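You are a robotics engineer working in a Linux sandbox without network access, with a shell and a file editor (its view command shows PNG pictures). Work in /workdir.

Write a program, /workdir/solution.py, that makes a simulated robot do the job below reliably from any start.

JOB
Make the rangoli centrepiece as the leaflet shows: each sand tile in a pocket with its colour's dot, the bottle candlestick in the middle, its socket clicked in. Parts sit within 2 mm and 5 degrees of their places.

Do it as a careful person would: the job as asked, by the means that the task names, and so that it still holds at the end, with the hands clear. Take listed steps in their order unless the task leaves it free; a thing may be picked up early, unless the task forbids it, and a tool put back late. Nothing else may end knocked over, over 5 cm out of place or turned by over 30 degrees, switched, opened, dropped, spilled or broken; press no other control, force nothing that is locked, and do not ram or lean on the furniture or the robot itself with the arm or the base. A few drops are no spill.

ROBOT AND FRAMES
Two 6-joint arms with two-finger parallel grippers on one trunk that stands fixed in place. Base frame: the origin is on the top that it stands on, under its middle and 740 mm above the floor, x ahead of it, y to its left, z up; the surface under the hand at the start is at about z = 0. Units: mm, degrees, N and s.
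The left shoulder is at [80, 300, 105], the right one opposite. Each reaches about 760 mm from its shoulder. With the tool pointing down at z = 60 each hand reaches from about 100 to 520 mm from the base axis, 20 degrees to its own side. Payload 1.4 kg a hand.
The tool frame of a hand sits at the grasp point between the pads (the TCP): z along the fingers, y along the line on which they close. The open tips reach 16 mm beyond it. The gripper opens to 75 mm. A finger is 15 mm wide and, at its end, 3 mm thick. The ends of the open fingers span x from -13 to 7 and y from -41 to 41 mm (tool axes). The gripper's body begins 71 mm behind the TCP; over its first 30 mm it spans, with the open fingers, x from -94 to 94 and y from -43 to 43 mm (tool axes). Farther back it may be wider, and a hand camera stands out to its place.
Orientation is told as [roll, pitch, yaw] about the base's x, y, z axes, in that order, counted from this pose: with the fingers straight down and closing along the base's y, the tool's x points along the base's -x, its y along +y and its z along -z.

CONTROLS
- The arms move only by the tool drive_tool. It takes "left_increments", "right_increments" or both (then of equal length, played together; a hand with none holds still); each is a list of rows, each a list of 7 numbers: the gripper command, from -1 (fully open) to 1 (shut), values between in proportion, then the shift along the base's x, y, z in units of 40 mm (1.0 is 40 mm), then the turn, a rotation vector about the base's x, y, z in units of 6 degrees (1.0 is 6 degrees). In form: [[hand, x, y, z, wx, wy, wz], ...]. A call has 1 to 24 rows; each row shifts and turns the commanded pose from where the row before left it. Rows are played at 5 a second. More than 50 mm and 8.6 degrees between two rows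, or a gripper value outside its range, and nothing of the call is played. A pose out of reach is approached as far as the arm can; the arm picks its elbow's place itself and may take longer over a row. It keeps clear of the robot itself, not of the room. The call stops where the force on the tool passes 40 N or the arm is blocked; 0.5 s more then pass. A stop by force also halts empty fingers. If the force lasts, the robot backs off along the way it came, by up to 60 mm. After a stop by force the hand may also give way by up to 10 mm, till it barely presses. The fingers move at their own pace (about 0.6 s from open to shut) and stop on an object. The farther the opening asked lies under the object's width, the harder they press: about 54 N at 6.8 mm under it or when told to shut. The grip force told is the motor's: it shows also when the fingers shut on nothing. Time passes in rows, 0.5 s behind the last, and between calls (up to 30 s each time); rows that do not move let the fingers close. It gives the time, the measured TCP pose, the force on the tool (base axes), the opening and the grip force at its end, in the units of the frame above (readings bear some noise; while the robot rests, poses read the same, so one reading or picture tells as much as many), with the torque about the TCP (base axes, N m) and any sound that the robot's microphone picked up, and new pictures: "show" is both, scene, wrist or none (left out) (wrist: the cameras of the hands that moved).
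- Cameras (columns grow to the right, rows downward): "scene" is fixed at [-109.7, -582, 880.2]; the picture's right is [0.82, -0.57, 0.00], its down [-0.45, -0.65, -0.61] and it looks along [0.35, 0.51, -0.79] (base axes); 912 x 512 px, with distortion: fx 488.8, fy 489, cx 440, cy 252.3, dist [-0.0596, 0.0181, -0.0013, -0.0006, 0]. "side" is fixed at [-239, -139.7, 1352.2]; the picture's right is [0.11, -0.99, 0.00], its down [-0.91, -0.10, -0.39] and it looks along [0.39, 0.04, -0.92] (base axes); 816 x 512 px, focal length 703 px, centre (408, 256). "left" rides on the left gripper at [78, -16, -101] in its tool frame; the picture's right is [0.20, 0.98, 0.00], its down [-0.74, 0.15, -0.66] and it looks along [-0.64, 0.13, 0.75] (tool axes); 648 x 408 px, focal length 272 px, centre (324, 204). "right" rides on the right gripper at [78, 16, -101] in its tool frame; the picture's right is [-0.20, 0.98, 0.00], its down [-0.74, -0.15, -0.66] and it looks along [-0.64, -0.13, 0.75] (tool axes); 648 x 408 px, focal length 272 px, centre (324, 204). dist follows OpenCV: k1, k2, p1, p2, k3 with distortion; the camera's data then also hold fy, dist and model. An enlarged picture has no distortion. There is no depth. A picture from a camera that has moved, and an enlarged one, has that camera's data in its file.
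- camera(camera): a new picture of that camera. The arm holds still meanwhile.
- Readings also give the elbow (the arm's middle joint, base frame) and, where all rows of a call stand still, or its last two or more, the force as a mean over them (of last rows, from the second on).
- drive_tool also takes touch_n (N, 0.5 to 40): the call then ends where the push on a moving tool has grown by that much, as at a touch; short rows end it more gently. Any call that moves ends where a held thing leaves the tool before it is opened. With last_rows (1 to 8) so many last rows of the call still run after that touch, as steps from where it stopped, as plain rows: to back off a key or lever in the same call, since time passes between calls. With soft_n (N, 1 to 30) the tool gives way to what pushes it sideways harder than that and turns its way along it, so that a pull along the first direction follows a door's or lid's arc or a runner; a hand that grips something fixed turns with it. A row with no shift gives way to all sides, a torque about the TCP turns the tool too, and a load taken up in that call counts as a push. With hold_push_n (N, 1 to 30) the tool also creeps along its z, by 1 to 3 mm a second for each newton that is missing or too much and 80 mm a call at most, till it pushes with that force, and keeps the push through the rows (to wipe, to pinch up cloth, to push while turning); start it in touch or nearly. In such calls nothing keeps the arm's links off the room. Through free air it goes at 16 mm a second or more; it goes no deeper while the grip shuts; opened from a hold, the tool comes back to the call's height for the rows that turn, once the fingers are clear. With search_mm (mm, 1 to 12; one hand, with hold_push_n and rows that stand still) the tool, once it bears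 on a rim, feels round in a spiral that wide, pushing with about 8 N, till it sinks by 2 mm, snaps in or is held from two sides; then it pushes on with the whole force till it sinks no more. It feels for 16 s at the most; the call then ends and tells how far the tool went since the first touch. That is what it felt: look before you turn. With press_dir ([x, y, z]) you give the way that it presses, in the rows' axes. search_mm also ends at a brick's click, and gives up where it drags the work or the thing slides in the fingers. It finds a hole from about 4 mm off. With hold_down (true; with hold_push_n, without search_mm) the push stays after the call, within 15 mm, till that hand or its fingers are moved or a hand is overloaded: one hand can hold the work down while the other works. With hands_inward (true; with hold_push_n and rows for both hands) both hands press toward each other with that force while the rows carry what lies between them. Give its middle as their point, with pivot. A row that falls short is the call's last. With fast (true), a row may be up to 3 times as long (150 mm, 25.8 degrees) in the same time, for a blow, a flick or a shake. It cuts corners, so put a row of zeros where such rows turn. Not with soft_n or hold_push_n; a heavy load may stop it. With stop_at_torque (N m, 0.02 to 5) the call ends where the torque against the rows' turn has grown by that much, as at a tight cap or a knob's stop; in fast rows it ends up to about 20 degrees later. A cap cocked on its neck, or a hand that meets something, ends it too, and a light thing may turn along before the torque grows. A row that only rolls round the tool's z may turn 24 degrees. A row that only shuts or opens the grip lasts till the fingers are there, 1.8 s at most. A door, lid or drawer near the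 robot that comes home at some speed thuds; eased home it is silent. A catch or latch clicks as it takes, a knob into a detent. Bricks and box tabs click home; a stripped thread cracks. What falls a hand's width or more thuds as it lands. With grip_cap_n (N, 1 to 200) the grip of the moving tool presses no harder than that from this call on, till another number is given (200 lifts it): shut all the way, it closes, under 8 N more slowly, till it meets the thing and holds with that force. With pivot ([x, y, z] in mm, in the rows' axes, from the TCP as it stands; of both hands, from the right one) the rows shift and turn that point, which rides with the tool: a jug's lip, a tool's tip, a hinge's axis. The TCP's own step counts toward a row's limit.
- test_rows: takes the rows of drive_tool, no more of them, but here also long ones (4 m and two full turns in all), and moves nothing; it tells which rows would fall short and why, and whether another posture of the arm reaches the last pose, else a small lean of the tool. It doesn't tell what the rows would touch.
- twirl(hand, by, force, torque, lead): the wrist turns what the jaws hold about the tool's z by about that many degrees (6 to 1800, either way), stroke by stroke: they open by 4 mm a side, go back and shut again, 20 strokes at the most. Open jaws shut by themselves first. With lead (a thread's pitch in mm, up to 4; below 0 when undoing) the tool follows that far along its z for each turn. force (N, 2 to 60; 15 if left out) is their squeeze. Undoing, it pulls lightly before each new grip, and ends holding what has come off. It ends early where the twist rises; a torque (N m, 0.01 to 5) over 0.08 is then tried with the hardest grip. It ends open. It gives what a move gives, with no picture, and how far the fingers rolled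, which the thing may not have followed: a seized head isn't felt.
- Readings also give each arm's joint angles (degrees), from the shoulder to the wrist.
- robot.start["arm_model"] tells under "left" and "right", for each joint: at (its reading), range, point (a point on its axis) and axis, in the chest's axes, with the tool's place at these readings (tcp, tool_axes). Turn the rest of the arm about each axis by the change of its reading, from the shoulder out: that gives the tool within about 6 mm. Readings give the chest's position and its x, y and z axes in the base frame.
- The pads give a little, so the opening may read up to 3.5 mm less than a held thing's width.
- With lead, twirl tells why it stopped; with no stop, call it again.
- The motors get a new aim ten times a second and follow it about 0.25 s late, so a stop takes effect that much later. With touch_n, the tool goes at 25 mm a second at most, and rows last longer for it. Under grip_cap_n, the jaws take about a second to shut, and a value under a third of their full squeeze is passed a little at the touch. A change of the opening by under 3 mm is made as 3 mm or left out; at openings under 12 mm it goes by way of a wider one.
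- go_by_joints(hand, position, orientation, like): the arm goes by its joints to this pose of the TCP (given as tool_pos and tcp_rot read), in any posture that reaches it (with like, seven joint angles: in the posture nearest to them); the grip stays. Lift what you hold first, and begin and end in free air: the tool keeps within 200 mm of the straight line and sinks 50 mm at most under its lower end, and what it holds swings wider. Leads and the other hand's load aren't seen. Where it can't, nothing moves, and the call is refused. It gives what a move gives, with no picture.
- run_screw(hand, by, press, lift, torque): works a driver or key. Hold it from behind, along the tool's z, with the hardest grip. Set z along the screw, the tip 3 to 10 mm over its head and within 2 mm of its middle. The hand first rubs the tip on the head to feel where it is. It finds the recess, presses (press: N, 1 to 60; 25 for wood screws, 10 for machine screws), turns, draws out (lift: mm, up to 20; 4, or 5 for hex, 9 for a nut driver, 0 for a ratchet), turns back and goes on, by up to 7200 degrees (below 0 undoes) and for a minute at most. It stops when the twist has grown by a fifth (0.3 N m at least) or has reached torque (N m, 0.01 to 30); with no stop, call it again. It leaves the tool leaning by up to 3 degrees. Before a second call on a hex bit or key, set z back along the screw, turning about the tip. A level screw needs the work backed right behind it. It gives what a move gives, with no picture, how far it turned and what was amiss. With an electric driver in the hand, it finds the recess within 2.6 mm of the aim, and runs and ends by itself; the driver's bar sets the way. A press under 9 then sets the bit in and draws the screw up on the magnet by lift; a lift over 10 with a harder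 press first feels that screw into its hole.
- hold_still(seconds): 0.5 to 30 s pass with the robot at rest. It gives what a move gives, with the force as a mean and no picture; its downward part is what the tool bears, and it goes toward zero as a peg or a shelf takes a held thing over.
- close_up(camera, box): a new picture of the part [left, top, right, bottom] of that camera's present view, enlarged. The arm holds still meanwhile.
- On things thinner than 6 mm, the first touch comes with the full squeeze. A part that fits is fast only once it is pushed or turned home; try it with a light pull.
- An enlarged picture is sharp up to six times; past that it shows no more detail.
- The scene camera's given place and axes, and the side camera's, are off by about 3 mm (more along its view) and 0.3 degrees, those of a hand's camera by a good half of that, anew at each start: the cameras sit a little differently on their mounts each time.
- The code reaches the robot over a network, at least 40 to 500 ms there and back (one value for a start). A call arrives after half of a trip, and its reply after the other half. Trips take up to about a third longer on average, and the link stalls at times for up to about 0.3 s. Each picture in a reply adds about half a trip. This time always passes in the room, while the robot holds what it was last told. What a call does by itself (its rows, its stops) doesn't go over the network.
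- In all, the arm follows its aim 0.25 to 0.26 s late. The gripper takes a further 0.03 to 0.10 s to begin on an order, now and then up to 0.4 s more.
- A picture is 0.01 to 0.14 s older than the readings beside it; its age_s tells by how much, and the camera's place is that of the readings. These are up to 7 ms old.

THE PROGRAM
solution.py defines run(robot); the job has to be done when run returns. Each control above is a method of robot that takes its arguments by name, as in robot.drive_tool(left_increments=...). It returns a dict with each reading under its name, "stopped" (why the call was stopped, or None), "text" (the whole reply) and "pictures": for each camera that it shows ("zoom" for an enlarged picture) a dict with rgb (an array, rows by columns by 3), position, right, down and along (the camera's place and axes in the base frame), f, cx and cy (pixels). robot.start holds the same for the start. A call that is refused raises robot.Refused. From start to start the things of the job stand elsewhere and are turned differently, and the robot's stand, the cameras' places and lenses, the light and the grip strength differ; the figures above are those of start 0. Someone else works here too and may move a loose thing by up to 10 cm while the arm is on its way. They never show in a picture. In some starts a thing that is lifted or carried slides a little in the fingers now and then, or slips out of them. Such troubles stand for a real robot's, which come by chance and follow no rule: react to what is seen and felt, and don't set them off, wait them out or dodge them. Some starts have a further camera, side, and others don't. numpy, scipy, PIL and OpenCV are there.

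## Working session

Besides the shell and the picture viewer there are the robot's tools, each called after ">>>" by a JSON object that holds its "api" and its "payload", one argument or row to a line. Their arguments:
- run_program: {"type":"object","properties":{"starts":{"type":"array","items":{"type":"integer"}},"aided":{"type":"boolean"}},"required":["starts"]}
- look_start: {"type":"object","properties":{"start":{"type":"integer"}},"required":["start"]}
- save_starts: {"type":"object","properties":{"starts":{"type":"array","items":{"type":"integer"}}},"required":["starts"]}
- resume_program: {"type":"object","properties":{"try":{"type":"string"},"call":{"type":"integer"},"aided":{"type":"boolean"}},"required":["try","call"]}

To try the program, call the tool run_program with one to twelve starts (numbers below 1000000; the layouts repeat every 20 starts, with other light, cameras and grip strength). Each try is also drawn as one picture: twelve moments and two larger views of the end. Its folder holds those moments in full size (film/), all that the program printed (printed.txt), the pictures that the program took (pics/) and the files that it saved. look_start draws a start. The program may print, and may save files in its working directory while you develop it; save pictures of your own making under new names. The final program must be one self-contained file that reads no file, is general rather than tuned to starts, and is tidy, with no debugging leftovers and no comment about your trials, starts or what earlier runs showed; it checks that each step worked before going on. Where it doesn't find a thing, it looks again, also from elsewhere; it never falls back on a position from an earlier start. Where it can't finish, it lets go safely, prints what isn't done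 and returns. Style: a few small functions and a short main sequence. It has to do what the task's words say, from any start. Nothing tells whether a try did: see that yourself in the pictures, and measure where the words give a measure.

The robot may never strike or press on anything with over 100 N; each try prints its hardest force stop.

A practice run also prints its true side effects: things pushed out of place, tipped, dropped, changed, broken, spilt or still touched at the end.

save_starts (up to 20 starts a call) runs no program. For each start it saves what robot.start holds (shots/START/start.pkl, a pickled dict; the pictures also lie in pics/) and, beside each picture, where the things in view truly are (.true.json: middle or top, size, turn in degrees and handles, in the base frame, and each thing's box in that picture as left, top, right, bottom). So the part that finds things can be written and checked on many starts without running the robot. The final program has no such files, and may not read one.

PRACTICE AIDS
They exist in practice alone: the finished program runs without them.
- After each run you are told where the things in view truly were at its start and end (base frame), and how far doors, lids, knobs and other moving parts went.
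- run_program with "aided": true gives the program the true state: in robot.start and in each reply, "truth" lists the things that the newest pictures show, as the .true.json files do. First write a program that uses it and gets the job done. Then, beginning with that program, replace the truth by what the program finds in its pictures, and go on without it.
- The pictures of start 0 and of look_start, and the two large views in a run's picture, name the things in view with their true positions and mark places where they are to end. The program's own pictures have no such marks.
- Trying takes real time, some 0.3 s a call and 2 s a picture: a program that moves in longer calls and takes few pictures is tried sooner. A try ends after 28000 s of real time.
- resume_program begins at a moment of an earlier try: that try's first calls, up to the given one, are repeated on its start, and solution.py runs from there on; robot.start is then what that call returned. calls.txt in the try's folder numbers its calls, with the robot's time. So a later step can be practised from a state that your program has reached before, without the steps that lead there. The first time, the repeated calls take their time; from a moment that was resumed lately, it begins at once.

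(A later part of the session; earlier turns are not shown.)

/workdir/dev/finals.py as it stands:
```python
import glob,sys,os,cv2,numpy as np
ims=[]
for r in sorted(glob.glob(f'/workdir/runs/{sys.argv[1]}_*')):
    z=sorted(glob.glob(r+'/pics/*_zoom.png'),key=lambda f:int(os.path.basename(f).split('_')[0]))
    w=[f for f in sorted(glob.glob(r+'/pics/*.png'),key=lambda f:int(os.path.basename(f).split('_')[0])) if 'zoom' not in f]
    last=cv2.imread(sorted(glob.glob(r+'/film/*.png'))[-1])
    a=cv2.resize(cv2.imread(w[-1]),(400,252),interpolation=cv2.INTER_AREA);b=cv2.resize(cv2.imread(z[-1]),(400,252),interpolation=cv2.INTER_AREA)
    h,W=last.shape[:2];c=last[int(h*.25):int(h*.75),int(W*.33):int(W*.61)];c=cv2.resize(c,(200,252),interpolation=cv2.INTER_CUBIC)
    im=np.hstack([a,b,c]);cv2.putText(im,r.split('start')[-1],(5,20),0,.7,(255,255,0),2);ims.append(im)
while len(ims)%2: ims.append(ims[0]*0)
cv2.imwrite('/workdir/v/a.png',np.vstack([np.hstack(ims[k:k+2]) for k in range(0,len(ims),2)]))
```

```bash
cd /workdir; python dev/finals.py 034; cat dev/p1_geom.py dev/p5_arm.py
```

```text
"""Build the rangoli centrepiece: tiles into their pockets, then the bottle candlestick.

The slate's printed dots calibrate both arms and their hand cameras. Every part is found by colour,
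measured by its edges before the grasp and again in the fingers, and checked once it is let go.
Units are mm, degrees and N; poses are 4 x 4 matrices.
"""
from collections import Counter
from contextlib import suppress
from functools import cache, cached_property
from itertools import product
from types import SimpleNamespace

import cv2
import numpy as np
from numpy.linalg import inv, norm
from scipy.optimize import least_squares
from scipy.spatial import ConvexHull, cKDTree

cv2.setNumThreads(1)
RNG = np.random.default_rng(1)


class Trouble(Exception):
    """A step did not work."""


# ---------------------------------------------------------------- poses

def sin(angle):
    return np.sin(np.radians(angle))


def cos(angle):
    return np.cos(np.radians(angle))


def bearing(x, y):
    return np.degrees(np.arctan2(y, x))


def pose(x=0, y=0, z=0, rx=0, ry=0, rz=0):
    """A shift and a rotation vector."""
    T = np.eye(4)
    T[:3, :3] = cv2.Rodrigues(np.radians([rx, ry, rz], dtype=float))[0]
    T[:3, 3] = x, y, z
    return T


def between(A, B):
    """The shift and the rotation vector from A to B, in the axes that both are given in."""
    R = B[:3, :3] @ A[:3, :3].T
    axis = np.array([R[2, 1] - R[1, 2], R[0, 2] - R[2, 0], R[1, 0] - R[0, 1]]) / 2
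    return np.r_[B[:3, 3] - A[:3, 3], axis * bearing((np.trace(R) - 1) / 2, norm(axis)) / (norm(axis) + 1e-12)]


def moved(T, step):
    """T shifted and turned about its own origin; undoes between()."""
    out = pose(0, 0, 0, *step[3:]) @ T
    out[:3, 3] = T[:3, 3] + step[:3]
    return out


def apply(T, points):
    return np.asarray(points, float) @ T[:3, :3].T + T[:3, 3]


def heading(T):
    return bearing(T[0, 0], T[1, 0])


def tilt(T):
    return bearing(T[2, 2], norm(T[:2, 2]))


# ---------------------------------------------------------------- the arms

SIDE = {"left": -1, "right": 1}
UPPER_ARM, FOREARM, FOREARM_BEND, WRIST, WRIST_TO_TCP = 264.05, 252.25, 13.77, 74.0, np.array([44.0, 0, 166.3])
JOINT_LOW, JOINT_HIGH = np.array([-145, -86, 28, -87.5, -86, -117]), np.array([145, 116, 173, 87.5, 86, 117])
FINGERS_DOWN = pose(ry=180)
# Mean and spread of an arm's errors: base place and tilt, joint zeros, sag, camera mount, play of the first joint.
ERROR_MEAN = np.array([0] * 11 + [0.45, 0.9, 1.1, 1.5] + [0] * 6 + [0.11])
ERROR_SPREAD = np.array([5] * 3 + [1] * 2 + [2] * 6 + [0.3, 0.5, 0.4, 0.8] + [2] * 3 + [0.2] * 3 + [0.05])


def arm_base(hand):
    return np.array([60, -300 * SIDE[hand], 105])


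def links(hand, q):
    """Poses of the elbow, the wrist and the tool for six joint angles."""
    elbow = pose(*arm_base(hand), rz=q[0]) @ pose(20, ry=q[1]) @ pose(z=UPPER_ARM, ry=q[2] - FOREARM_BEND)
    wrist = elbow @ pose(z=FOREARM, ry=q[3] + FOREARM_BEND)
    return elbow, wrist, wrist @ pose(z=WRIST, rx=q[4]) @ pose(rz=q[5]) @ pose(*WRIST_TO_TCP)


def joints(hand, T):
    """Joint angles for a tool pose; out of reach they break the elbow's limit."""
    x, y, z = apply(T, -WRIST_TO_TCP) - arm_base(hand)
    swing = bearing(x, y)
    R = pose(rz=-swing) @ T
    pitch = bearing(R[2, 2], R[0, 2]) % 360
    out, up = np.hypot(x, y) - 20 - WRIST * sin(pitch), z - WRIST * cos(pitch)
    fold = (out ** 2 + up ** 2 - UPPER_ARM ** 2 - FOREARM ** 2) / (2 * UPPER_ARM * FOREARM)
    fold = np.degrees(np.arccos(np.clip(fold, -1, 1)))
    shoulder = bearing(up, out) - bearing(UPPER_ARM + FOREARM * cos(fold), FOREARM * sin(fold))
    elbow = fold + FOREARM_BEND
    return np.array([swing, shoulder, elbow, pitch - shoulder - elbow,
                     -np.degrees(np.arcsin(R[1, 2])), bearing(R[1, 1], R[1, 0])])


def leeway(q):
    """Degrees left to the nearest joint limit."""
    return min((q - JOINT_LOW).min(), (JOINT_HIGH - q).min())


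def balls(hand, q):
    """Balls (x, y, z, radius) that cover an arm: eight up to the elbow, five on the forearm, three on the hand."""
    base, (elbow, wrist, tool) = pose(*arm_base(hand), rz=q[0]), links(hand, q)
    middles = [apply(base, [(0, 0, -60), (0, 0, 0)]), np.linspace(apply(base, [20, 0, 0]), elbow[:3, 3], 7)[:-1],
               np.linspace(elbow[:3, 3], wrist[:3, 3], 5), apply(wrist, [-80, 0, WRIST]),
               apply(tool, [(-37, 0, -51), (78, 17 * SIDE[hand], -120)])]
    return np.c_[np.vstack(middles), [52] * 2 + [36] * 6 + [58] * 5 + [48, 76, 30]]


def gap(some, others):
    return (norm(some[:, None, :3] - others[:, :3], axis=2) - some[:, 3:] - others[:, 3]).min()


def true_tool(hand, errors, q, play=0):
    """Where the tool really is when the motors read q."""
    elbow = UPPER_ARM * sin(q[1])
    forearm = FOREARM * sin(q[1] + q[2] - FOREARM_BEND)
    grip = (WRIST + 56 * cos(q[4])) * sin(q[1:4].sum()) + 9 * cos(q[5]) * cos(q[1:4].sum())
    load = np.array([(3.5 * elbow + 2.2 * forearm + grip) / 1000, (2.2 * forearm + grip) / 1000, grip / 200,
                     0.28 * sin(q[4]) * cos(q[1:4].sum())])
    T = links(hand, q + errors[5:11] + np.r_[errors[21] * play, errors[11:15] * load, 0])[2]
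    return pose(*arm_base(hand)) @ pose(*errors[:5]) @ pose(*-arm_base(hand)) @ T



# ---------------------------------------------------------------- driving an arm

class Arm:
    """One arm with its gripper and camera. Poses given to it are true ones; its readings are off by its errors."""

    def __init__(self, robot, hand):
        self.robot, self.hand, self.errors = robot, hand, ERROR_MEAN.copy()
        self.cast = self.gain = np.ones(3)
        self.opening, self.play, self.q, self.load, self.heard = 75, 0, None, None, ""
        self.note(robot.start)
        self.mount = inv(self.reading) @ camera_pose(robot.start["pictures"][hand])
        self.rest = np.array([-45 * SIDE[hand], -55, 115, 80, 0, 0])
        self.neighbour = balls(hand, self.rest) * [1, -1, 1, 1]
        self.walls, self.tried = (680, -650, 650), []

    def note(self, reply):
        roll, pitch, yaw = reply[self.hand + "_tcp_rot"]
        self.reading = pose(*reply[self.hand + "_tool_pos"], rz=yaw) @ pose(ry=pitch) @ pose(rx=roll) @ FINGERS_DOWN
        before, self.q = self.q, joints(self.hand, self.reading)
        if before is not None:
            self.play = np.clip(self.play - (self.q[0] - before[0]) / self.errors[21], -1, 1)
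        self.force, self.width = reply[self.hand + "_force"], reply[self.hand + "_width"]
        self.heard += reply.get("heard", "")

    def tool_at(self, q):
        return true_tool(self.hand, self.errors, q, self.play)

    @property
    def tool(self):
        return self.tool_at(self.q)

    def off(self, goal):
        """How far the held part is from a pose."""
        return between(goal, self.tool @ self.load.held)

    def angles(self, T, rounds=3):
        """Motor angles that bring the tool to T."""
        q = joints(self.hand, T)
        for _ in range(rounds if leeway(q) > -8 else 0):
            q = joints(self.hand, links(self.hand, q)[2] @ inv(self.tool_at(q)) @ T)
        return q

    def body(self):
        """Points of the hand and of what it holds, in the tool's axes."""
        if self.load is None:
            return hand_points(self.hand, round(self.opening))
        return np.vstack([hand_points(self.hand, round(self.width)), corners_of(self.load.kind, self.load.held)])

    def crowding(self, q, room, body):
        """As the room's, at these angles; the walls, the resting other arm and this arm's own links count too."""
        own, (far, right, left) = balls(self.hand, q), self.walls
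        x, y, _, radius = own[8:].T
        clearance = min(gap(own[-2:], own[:8]) - 8, gap(own[8:], self.neighbour) - 20,
                        (np.min([far - x, y - right, left - y], 0) - radius).min())
        hits, price = room.crowding(apply(self.tool_at(q), body))
        return hits + max(0, -clearance), price

    def drive(self, aims, rest=2):
        """Pass through these motor poses."""
        steps = [between(a, b) / [40, 40, 40, 6, 6, 6] for a, b in zip([self.reading] + aims, aims)]
        rows = [[1 - self.opening / 37.5, *map(float, step)] for step in steps + [np.zeros(6)] * rest]
        for first in range(0, len(rows), 24):
            reply = self.robot.drive_tool(**{self.hand + "_increments": rows[first:first + 24]})
            self.note(reply)
            if reply["stopped"]:
                raise Trouble(f"the {self.hand} arm was stopped: {reply['stopped']}")

    def shift(self, step, pace=12):
        count = int(max(norm(step[:3]) / pace, norm(step[3:]) / 4)) + 1
        self.drive([moved(self.reading, np.array(step) * (k + 1) / count) for k in range(count)])

    def way_to(self, T):
        return between(self.reading, links(self.hand, self.angles(T))[2])

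    def settle(self, T, within=1.0):
        """Go straight to T and take up what the soft joints leave over."""
        for attempt in range(6):
            step = self.way_to(T)
            if max(norm(step[:3]), norm(step[3:])) < within:
                return
            if attempt > 1 and norm(step[:3]) > 5:
                raise Trouble(f"the {self.hand} arm does not get to its place")
            self.shift(step * (1 if attempt == 0 or norm(step[:3]) > 3 else 0.7))

    def swing(self, corners):
        """Go by the joints through these motor angles."""
        legs = [waypoints(self.hand, a, b, 28, 7.5) for a, b in zip([self.q] + corners, corners)]
        self.drive([links(self.hand, q)[2] for leg in legs for q in leg], rest=5)

    def grip(self, opening):
        self.opening = min(opening, 75)
        self.drive([])

    def look(self, points=None):
        """A picture, enlarged round the points if any are given."""
        if points is None:
            return View(self, self.robot.camera(camera=self.hand)["pictures"][self.hand])
        lens = self.robot.start["pictures"][self.hand]
        size = np.array(lens["rgb"].shape[1::-1])
        P = apply(inv(self.tool @ self.mount @ pose(*self.errors[15:21])), points)
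        pixels = np.clip(P[:, :2] / np.maximum(P[:, 2:], 1) * lens["f"] + [lens["cx"], lens["cy"]], 0, size)
        half = size / 2 * np.clip(((np.ptp(pixels, axis=0) + 24) / size).max(), 0.2, 0.95)
        middle = np.clip((pixels.min(0) + pixels.max(0)) / 2, half, size - half)
        box = np.r_[middle - half, middle + half].tolist()
        return View(self, self.robot.close_up(camera=self.hand, box=box)["pictures"]["zoom"])


def waypoints(hand, a, b, mm, degrees):
    """Joint angles from a to b, at most so far apart at the tool."""
    probes = [links(hand, q)[2] for q in np.linspace(a, b, 8)]
    steps = np.array([between(A, B) for A, B in zip(probes, probes[1:])]) * 7
    count = int(max(norm(steps[:, :3], axis=1).max() / mm, norm(steps[:, 3:], axis=1).max() / degrees)) + 1
    return np.linspace(a, b, count + 1)[1:]


def route(arm, goal, room):
    """Motor angles to pass on a short, clear way to the goal; the shoulder lifts the hand over what stands between."""
    body = arm.body()
    allowed = max(arm.crowding(q, room, body)[0] for q in (arm.q, goal))

    @cache
    def price(a, b):
        steps = waypoints(arm.hand, a, b, 10, 4)
        hits, near = np.transpose([arm.crowding(q, room, body) for q in steps])
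        return len(steps) + 5 * near.sum() + 1000 * hits.sum() if hits.max() <= allowed else np.inf

    def exits(q, fold, scatter):
        folded = np.r_[q[0], (q + fold * (arm.rest - q))[1:]]
        ways = [folded - [0, lift, 0, 0, 0, 0] + RNG.normal(size=6) * scatter for lift in (0, 3, 6, 10, 16, 24, 34)]
        return [tuple(np.clip(way, JOINT_LOW + 1, JOINT_HIGH - 1)) for way in ways]

    best, least = None, np.inf
    for fold, scatter in [(0, 0), (0.3, 0), (0.7, 0)] + [(0, 15)] * 12:
        for way in product([tuple(arm.q)], exits(arm.q, fold, scatter), exits(goal, fold, scatter), [tuple(goal)]):
            cost = price(*way[:2]) + price(*way[2:])
            if cost + len(waypoints(arm.hand, *way[1:3], 10, 4)) < least and cost + price(*way[1:3]) < least:
                best, least = way, cost + price(*way[1:3])
        if least < (3000 if scatter or fold > 0.5 else 1000):
            break
    if best is None:
        raise Trouble(f"there is no clear way for the {arm.hand} arm")
    return [np.array(q) for q in dict.fromkeys(best)][1:]


def viewpoint(arm, target, room):
    """Motor angles of some clear pose whose camera sees round the target, from near and from above if it can."""
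    around = np.insert(circle(*target[:2], 12)[::4], 2, target[2], axis=1)

    def screened(eyes):
        return room.crowding(np.linspace(around, eyes, 60).reshape(-1, 3))[0]

    for far in np.linspace(0, 1, 8000) ** 0.7:
        sight = pose(*target, *RNG.normal(size=2) * (10 + 30 * far)) @ pose(rz=RNG.uniform(0, 360)) @ FINGERS_DOWN
        aside = pose(rx=-RNG.uniform(12, 25), ry=RNG.normal() * 12)
        camera = sight @ pose(z=-RNG.uniform(190, 260 + 500 * far)) @ aside
        q = joints(arm.hand, camera @ inv(arm.mount))
        if (leeway(q) > 4 and arm.crowding(q, room, arm.body()) == (0, 0)
                and screened(camera[:3, 3]) <= screened(around + [0, 0, camera[2, 3] - target[2]]) + 30 * far ** 2):
            return q
    raise Trouble(f"the {arm.hand} camera cannot be brought to see there")
```

View /workdir/v/a.png

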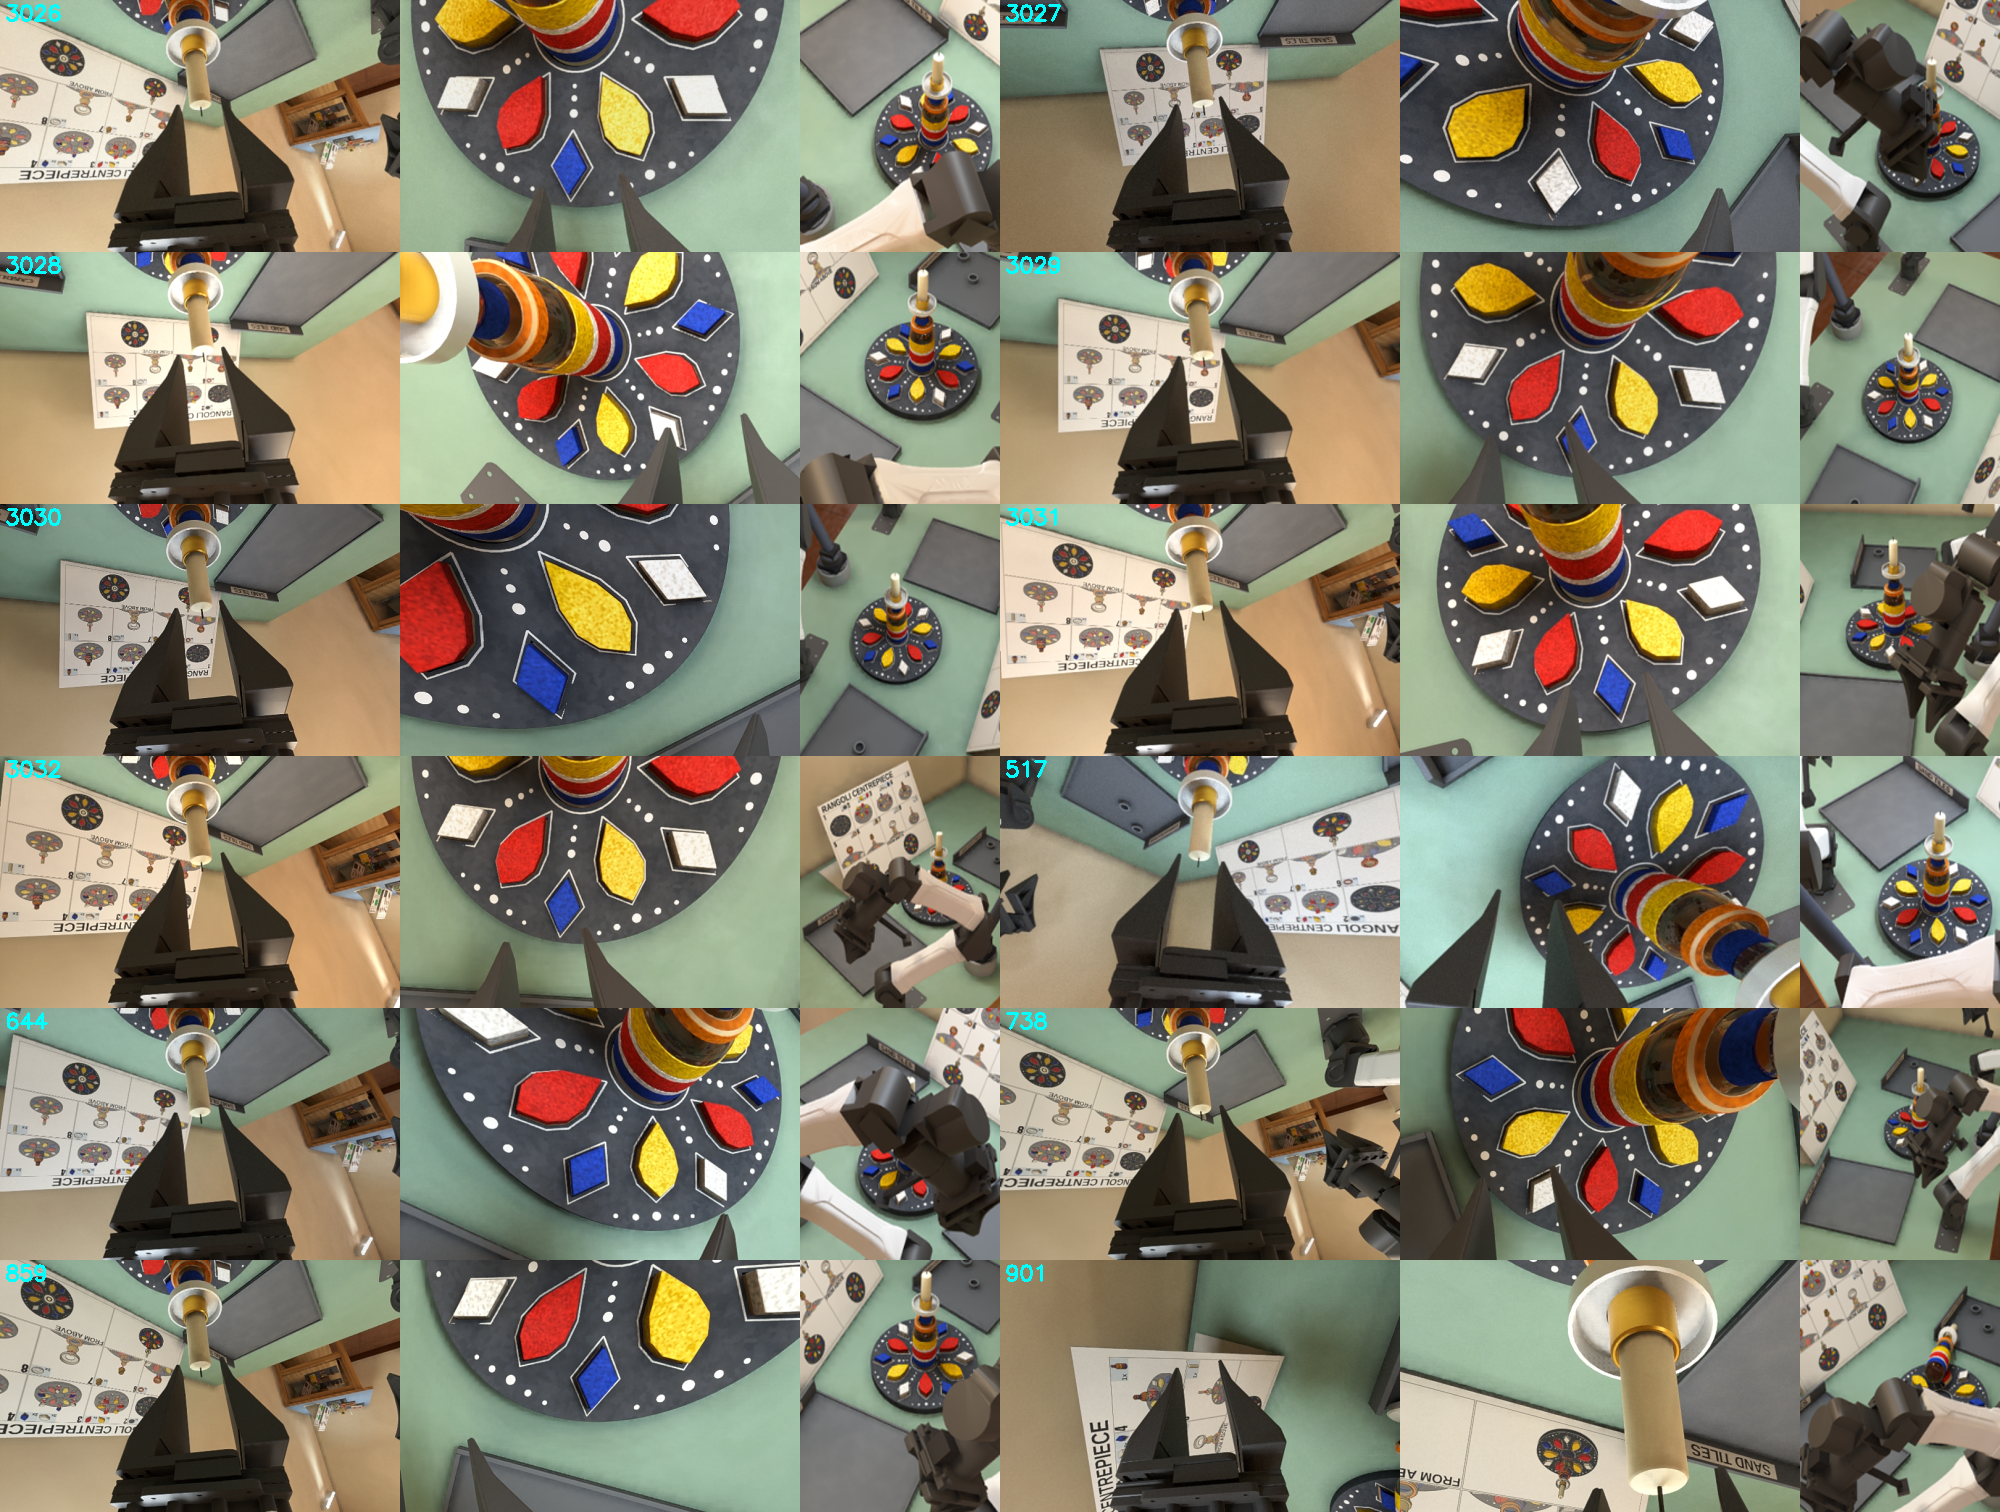

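```bash
cd /workdir/dev; cat off.py io_.py; cat p3_parts.py | sed -n 60,187p; ls /workdir/runs/034_start901/pics | grep png | sort -n | tr '\n' ' ' | cut -c1-3000
```

```text
"""offline helpers"""
import os,glob,json,numpy as np
os.environ['OMP_NUM_THREADS']='1'
from io_ import load,pic
from PIL import Image
np.set_printoptions(precision=2,suppress=True,linewidth=200)
_src=''.join(open(f).read() for f in sorted(glob.glob('/workdir/dev/p[0-9]_*.py')))
open('/workdir/dev/main.py','w').write(_src)
from main import *
import main
def fake_arms(L):
    A={}
    for h in('left','right'):
        r=L[0]['r'];rx,ry,rz=r[h+'_tcp_rot']
        T=pose(*r[h+'_tool_pos'],rz=rz)@pose(ry=ry)@pose(rx=rx)@FINGERS_DOWN
        A[h]=SimpleNamespace(hand=h,width=75,play=0,errors=ERROR_MEAN.copy(),mount=inv(T)@camera_pose(pic(L[0]['pics'][h])),gain=np.ones(3),cast=np.ones(3))
    return A
def views_of(L,A):
    V={}
    for e in L[1:]:
        for h in A:
            if h+'_width' in e['r']: A[h].width=e['r'][h+'_width']
        for c,f in e['pics'].items():
            h=e['kw'].get('camera') if c=='zoom' else c
            if h in A: V[e['n']]=View(A[h],pic(f))
    return V
def truth(s):
    seen={}
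    for f in glob.glob(f'/workdir/shots/{s%20}/pics/*.true.json'):
        for t in json.load(open(f))['things']: seen[(t['name'],tuple(t['centre']))]=t
    return list(seen.values())
def save(ims,cols,name='a'):
    h=max(i.shape[0] for i in ims);w=max(i.shape[1] for i in ims);W=np.zeros((h*((len(ims)+cols-1)//cols),w*cols,3),np.uint8)
    for k,i in enumerate(ims): W[(k//cols)*h:(k//cols)*h+i.shape[0],(k%cols)*w:(k%cols)*w+i.shape[1]]=i
    Image.fromarray(W).save(f'/workdir/v/{name}.png')
def cal_run(name,ns=None):
    L=load(name);A=fake_arms(L);V=views_of(L,A);S=None;sg=[]
    for n,v in V.items():
        if v.f>300 or (ns and n not in ns): continue
        s=see_slate([v],S)
        if s is not None:
            S=s if S is None else S;sg.append((v,inv(v.T)@s))
    S=calibrate(list(A.values()),sg,S)
    for v in V.values(): v.update()
    return L,A,V,S,sg
def overlay(view,items,k=1.0,fingers=False):
    im=cv2.resize(view.rgb,None,fx=k,fy=k,interpolation=cv2.INTER_CUBIC)
    for shape,T in items:
        eye=view.T[:3,3];P=shape.edges(T,eye)[0]
        P=P[in_sight(view,P,items)]
        for p in (view.pixels(P)+.5)*k-.5:
            if abs(p).max()<5000: cv2.circle(im,tuple(np.round(p*16).astype(int)),20,(0,255,255),-1,cv2.LINE_AA,4)
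    if fingers:
        for t in blockers(view,[]): cv2.polylines(im,[np.round((view.pixels(t)+.5)*k).astype(np.int32)],True,(255,0,255),1)
    return im
def bench_of(r,D=None):
    import pickle
    D=D or pickle.load(open('/workdir/dev/surv2.pkl','rb'));A,V,S=D[r]
    L=load(r);st=dict(L[0]['r']);st['pictures']={k:pic(v) for k,v in L[0]['pics'].items()}
    b=Bench([Arm(SimpleNamespace(start=st),h) for h in SIDE]);b.slate=S;V=list(V.values());[v.__dict__.pop('colours',0) for v in V];b.map_table(V)
    for a in b.arms: a.errors=A[a.hand].errors
    b.places=b.read_places(V);b.take_stock(V);b.V=V
    return b
def map_pic(b,box,k=6):
    H=b.heights();im=np.dstack([np.clip(H*8,0,255),b.green*70,np.clip(H*2,0,255)]).astype(np.uint8)
    (i0,i1),(j0,j1)=cells(np.array([[box[0],box[2]],[box[1],box[3]]]))
    return cv2.resize(im[i0:i1,j0:j1][::-1,::-1].copy(),None,fx=k,fy=k,interpolation=0)
def replay(run):
    """views of a run with the calibration that it used"""
    import pickle
    L=load(run);A=fake_arms(L);fs=sorted(glob.glob(f'/workdir/runs/{run}/bench*.pkl'),key=lambda f:int(f.split('bench')[-1][:-4]))
    b=pickle.load(open(fs[0],'rb'))
    for a in b.arms: A[a.hand].errors=a.errors
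    b.fixed=b.fixed.astype(np.float32)
    return L,views_of(L,A),b
import json,glob,os,re,numpy as np
from PIL import Image
def pic(path):
    d=json.load(open(path.replace('.png','.json')));d={k:(np.array(v) if isinstance(v,list) else v) for k,v in d.items()}
    d['rgb']=np.array(Image.open(path).convert('RGB'));d['path']=path;return d
def load(run):
    """list of log entries; entry['pics'] maps camera -> png path"""
    run=sorted(glob.glob(f'/workdir/runs/{run}*'))[0]
    L=[json.loads(l) for l in open(run+'/log.jsonl')]
    nums=sorted({int(os.path.basename(f).split('_')[0]) for f in glob.glob(run+'/pics/*.png')})
    k=0
    for e in L:
        e['pics']={}
        if e['r'].get('cams') and k<len(nums):
            for c in e['r']['cams']: e['pics'][c]=f'{run}/pics/{nums[k]:03d}_{c}.png'
            k+=1
    return L
def proj(p,X):
    D=(np.asarray(X,float)-p['position'])@np.array([p['right'],p['down'],p['along']]).T
    x,y=D[...,0]/D[...,2],D[...,1]/D[...,2]
    if 'dist' in p:
        k1,k2,p1,p2,k3=p['dist'];r=x*x+y*y;g=1+r*(k1+r*(k2+r*k3))
        x,y=x*g+2*p1*x*y+p2*(r+2*x*x),y*g+p1*(r+2*y*y)+2*p2*x*y
    return np.stack([x*p['f']+p['cx'],y*p.get('fy',p['f'])+p['cy']],-1)
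def back(p,uv,z):
    uv=np.asarray(uv,float)
    d=p['along']+((uv[...,0]-p['cx'])/p['f'])[...,None]*p['right']+((uv[...,1]-p['cy'])/p['f'])[...,None]*p['down']
    return p['position']+d*((z-p['position'][2])/d[...,2])[...,None]
               (13, 16, "brass"), (13, 36.8, "brass"), (11.7, 38, "brass"), (10.4, 36.8, ""), (10.4, 18, ""),
               (0, 18, "")],
    "dish": [(15, 0, ""), (25.5, 0, ""), (28, 2, ""), (28, 11, "white"), (26.3, 11, "white"), (26.3, 3, "white"),
             (13.4, 3, ""), (13.4, 1, ""), (15, 0, ""), (25.5, 0, "")],
    "candle": [(0, 0, ""), (8.8, 0, ""), (10, 1.7, ""), (10, 12, "cream white wood"), (10, 74.6, "cream white"),
               (0, 74.6, "")]}
SHAPES = {kind: Shape(TILES[kind], [(0, 0, ""), (0.83, 0, "foot"), (1, 1.2, "wood"), (1, 9, face), (1, 18, face),
                                    (0, 18, "")]) for kind, face in TILE_FACES.items()}
SHAPES.update({kind: Shape(CIRCLE, profile) for kind, profile in PROFILES.items()})
UPPER_ARM_SHAPE = prism(np.array(CIRCLE[::6]) * 50, UPPER_ARM + 50)


def corners_of(kind, T):
    return apply(T, SHAPES[kind].skin)


def hand_blocks(hand, width):
    """The hand as blocks, each between two rectangles (x from, x to, y from, y to, z) in the tool's axes."""
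    levels = [(-5, 3, 16), (-18, 7, 0), (-48, 19, -32), (-88, 32, -50)]
    fingers = [[(x, 7, side * width / 2, side * (width / 2 + thick), z) for x, thick, z in pair]
               for side in (-1, 1) for pair in zip(levels, levels[1:])]
    half, y = max(48, width / 2 + 32), 16 * SIDE[hand]
    boxes = [(-94, 7, -half, half, -57, -85), (-94, -15, -30, 30, -85, -170), (62, 94, y - 22, y + 22, -86, -135)]
    return fingers + [[(*box[:4], z) for z in box[4:]] for box in boxes]


def block_points(block, across, along):
    return np.array([(x, y, z) for x0, x1, y0, y1, z in np.linspace(*block, 2 + (block[0][4] - block[1][4]) // along)
                     for x in np.linspace(x0, x1, 2 + int((x1 - x0) / across))
                     for y in np.linspace(y0, y1, 2 + int(abs(y1 - y0) / across))])


@cache
def hand_points(hand, width):
    return np.vstack([block_points(block, 14, 4 if k < 6 else 14) for k, block in enumerate(hand_blocks(hand, width))])


@cache
def grasp_points(hand, opening, width):
    """Points of the open hand, and of its fingertips once they have closed."""
    closed = hand_points(hand, width)
    return np.vstack([hand_points(hand, opening), closed[closed[:, 2] > 4]])


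@cache
def finger_triangles(hand, width):
    blocks = [block_points(block, 999, 999) for block in hand_blocks(hand, width)[:7]]
    return np.concatenate([corners[ConvexHull(corners).simplices] for corners in blocks])


def triangles_of(solids):
    """Each solid is a shape and its pose."""
    return np.concatenate([apply(T, shape.triangles) for shape, T in solids])


def hidden(points, eye, triangles):
    """Which points the triangles hide from the eye."""
    triangles = (triangles - eye)[np.abs(np.linalg.det(triangles - eye)) > 1]
    a, b, c = ((points - eye).astype(np.float32) @ m.T for m in inv(triangles).astype(np.float32).transpose(2, 0, 1))
    return ((a > 0) & (b > 0) & (c > 0) & (a + b + c > 1 + 1 / norm(points - eye, axis=1, keepdims=True))).any(1)


def in_sight(view, points, solids):
    """Which points are in the picture, and hidden neither by the solids nor by the camera's own hand and upper arm."""
    elbow, _, tool = links(view.arm.hand, view.q)
    upper_arm = view.tool @ inv(tool) @ elbow @ pose(ry=FOREARM_BEND - view.q[2]) @ pose(z=-UPPER_ARM - 50)
    screens = [apply(view.tool, finger_triangles(view.arm.hand, round(view.width - 0.5))),
               triangles_of([(UPPER_ARM_SHAPE, upper_arm), *solids])]
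    clear = view.contains(view.pixels(points), 4)
    if clear.any():
        clear[clear] = ~hidden(points[clear], view.T[:3, 3], np.vstack(screens))
    return clear


# ---------------------------------------------------------------- measuring a part by its edges

def edge_clues(view, shape, T, reach, others):
    """For each visible edge point: how a step of the pose moves it, and where (mm) and how clearly edges cross it."""
    points, along, sides = shape.edges(T, view.T[:3, 3])
    keep = in_sight(view, points, [(shape, T), *others])
    if keep.sum() < 3:
        return np.zeros((0, 6)), np.zeros((0, 4)), np.zeros((0, 4)), np.zeros((0, 1))
    points, along, sides = points[keep], along[keep], sides[keep].T[..., None]
    pixels, scale = view.pixels(points), view.scale(points)[:, None]
    along = view.pixels(points + along) - pixels
    across = along[:, ::-1] * [1, -1] / (norm(along, axis=1, keepdims=True) + 1e-9)
    own = apply(inv(T), points)
    slopes = np.transpose([((view.pixels(apply(moved(T, step), own)) - pixels) * across).sum(1)
                           for step in np.eye(6) / 10]) * 10 / scale
    grain = max(0.12, 0.6 / scale.mean())
    offsets = np.arange(-reach - 4 * grain, reach + 4 * grain, grain)
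    image = cv2.medianBlur(view.rgb, int(1.4 * scale.mean()) | 1).astype(np.float32)
    image = cv2.GaussianBlur(image, (0, 0), grain * scale.mean())
    strip = sum(sample(image, (pixels + k * along)[:, None] + (across * scale)[:, None] * offsets[:, None])
                for k in np.linspace(-1.2, 1.2, 7)) / 7
    contrast = norm(strip[:, 2:] - strip[:, :-2], axis=2) / np.sqrt(strip[:, 1:-1].mean(2) + 20)
    left, mid, right = contrast[:, :-2], contrast[:, 1:-1], contrast[:, 2:]
    places = offsets[2:-2] + grain * np.clip((right - left) / (4 * mid - 2 * left - 2 * right + 1e-9), -0.5, 0.5)
    strength = np.where((mid >= left) & (mid > right), np.minimum(mid, 4) ** 2, 0)
    strength *= mid / (cv2.dilate(mid, np.ones((1, 7))) + 1e-9)
    colours = colour_bits(strip * view.arm.gain, 0.12)
    fitting = ((sides == 0) | (sides & [colours[:, :-4], colours[:, 4:]] > 0)).all(0) & (strength > 0)
    strength *= np.where(fitting | ~fitting.any(1, keepdims=True), 1, 0.05)
    best = np.argsort(-strength + np.abs(places) / 10, axis=1)[:, :4]
    return slopes, np.take_along_axis(places, best, 1), np.take_along_axis(strength, best, 1), grain + 0 * scale


def fit_edges(views, shape, T, spread, reach=3, others=()):
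    """The pose that fits the edges best, mostly within spread of T, and the share of its edges that were found."""
    start, stiffness = T, 1 / np.square(spread)
    for reach, tries in ((reach, 60), (1.5, 12), (1.2, 1)):
        slopes, places, strength, grain = map(np.concatenate, zip(
            *[edge_clues(view, shape, T, reach, others) for view in views]))
        if len(slopes) < 12:
            return start, 0
        steps = np.random.default_rng(0).normal(size=(tries, 6)) * np.minimum(spread, reach / 2) * np.linspace(
            0, 2, tries)[:, None]
        for blur in np.geomspace(reach / 4, 0.12, 10):
            variance, strain = blur ** 2 + grain ** 2, 4 + (steps - between(T, start)) ** 2 @ stiffness
            weight = strength * np.exp(-0.5 * (places - (steps @ slopes.T)[..., None]) ** 2 / variance)
            support, pull = weight.sum(2), stiffness * 10 / strain[:, None] * len(slopes) / 20
            weight /= (support[..., None] + 1) * variance
            H = slopes.T * weight.sum(2)[:, None] @ slopes + pull[:, None] * np.eye(6)
            g = (weight * places).sum(2) @ slopes + pull * between(T, start)
            steps = np.linalg.solve(H, g[..., None])[..., 0]
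        best = np.argmax(20 * np.log1p(support).mean(1) - 5 * np.log(strain))
        T = moved(T, steps[best])
    return T, (support[best] > 0.7).mean()
000_left.png 000_right.png 000_scene.png 000_side.png 006_left.png 009_left.png 011_left.png 014_left.png 017_left.png 020_left.png 022_left.png 025_left.png 027_left.png 030_left.png 034_right.png 036_right.png 039_right.png 041_right.png 044_right.png 047_right.png 049_right.png 052_right.png 054_right.png 057_right.png 063_zoom.png 065_zoom.png 069_zoom.png 073_zoom.png 080_zoom.png 085_zoom.png 090_zoom.png 094_zoom.png 099_zoom.png 101_zoom.png 104_zoom.png 106_zoom.png 110_zoom.png 115_zoom.png 117_zoom.png 120_zoom.png 123_zoom.png 126_zoom.png 131_left.png 132_zoom.png 143_zoom.png 144_left.png 157_left.png 158_zoom.png 160_left.png 162_zoom.png 170_zoom.png 172_left.png 181_left.png 182_zoom.png 186_left.png 187_zoom.png 199_zoom.png 200_left.png 208_left.png 209_zoom.png 213_left.png 214_zoom.png 222_zoom.png 223_left.png 236_zoom.png 237_left.png 248_left.png 249_zoom.png 254_right.png 255_zoom.png 260_left.png 261_zoom.png 268_zoom.png 275_left.png 276_zoom.png 280_right.png 281_zoom.png 292_zoom.png 293_right.png 305_right.png 306_zoom.png 309_right.png 310_zoom.png 317_zoom.png 318_right.png 327_right.png 328_zoom.png 332_left.png 333_zoom.png 341_zoom.png 342_left.png 355_left.png 356_zoom.png 358_left.png 359_zoom.png 367_zoom.png 368_left.png 376_left.png 377_zoom.png 379_left.png 380_zoom.png 389_zoom.png 390_left.png 402_left.png 403_zoom.png 405_left.png 407_left.png 413_right.png 414_zoom.png 422_zoom.png 423_right.png 430_zoom.png 431_right.png 442_right.png 443_zoom.png 445_right.png 446_zoom.png 460_zoom.png 461_right.png 473_right.png 474_zoom.png 477_left.png 478_zoom.png 486_zoom.png 487_left.png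 498_left.png 499_zoom.png 503_right.png 504_zoom.png 515_zoom.png 519_zoom.png 520_right.png 530_right.png 531_zoom.png 533_right.png 534_zoom.png 542_zoom.png 545_zoom.png 546_right.png 547_zoom.png 570_right.png 571_zoom.png 574_right.png 575_zoom.png 587_zoom.png 591_zoom.png 592_right.png 593_zoom.png 612_right.png 613_zoom.png 616_right.png 617_zoom.png 624_zoom.png 628_zoom.png 629_right.png 630_zoom.png 646_right.png 647_zoom.png 649_right.png 650_zoom.png 658_zoom.png 662_zoom.png 663_right.png 664_zoom.png 676_right.png 677_zoom.png 680_right.png 682_right.png 684_right.png 687_right.png 691_left.png 694_left.png 697_left.png 699_left.png 702_left.png 705_right.png 709_left.png 714_right.png 718_left.png 720_left.png 722_left.png 725_left.png 728_left.png 730_left.png 732_left.png 734_left.png 736_left.png 738_left.png 741_right.png 743_right.png 745_right.png 747_right.png 750_right.png 753_right.png 755_right.png 757_right.png 759_right.png 761_right.png 763_right.png 766_right.png 768_right.png 772_left.png 775_left.png 780_right.png 782_right.png 785_right.png 787_right.png 790_left.png 793_right.png 796_left.png 798_left.png 800_left.png 802_left.png 804_left.png 806_left.png 809_left.png 811_left.png 813_left.png 815_left.png 818_right.png 820_right.png 822_right.png 825_right.png 828_right.png 830_right.png 832_
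```

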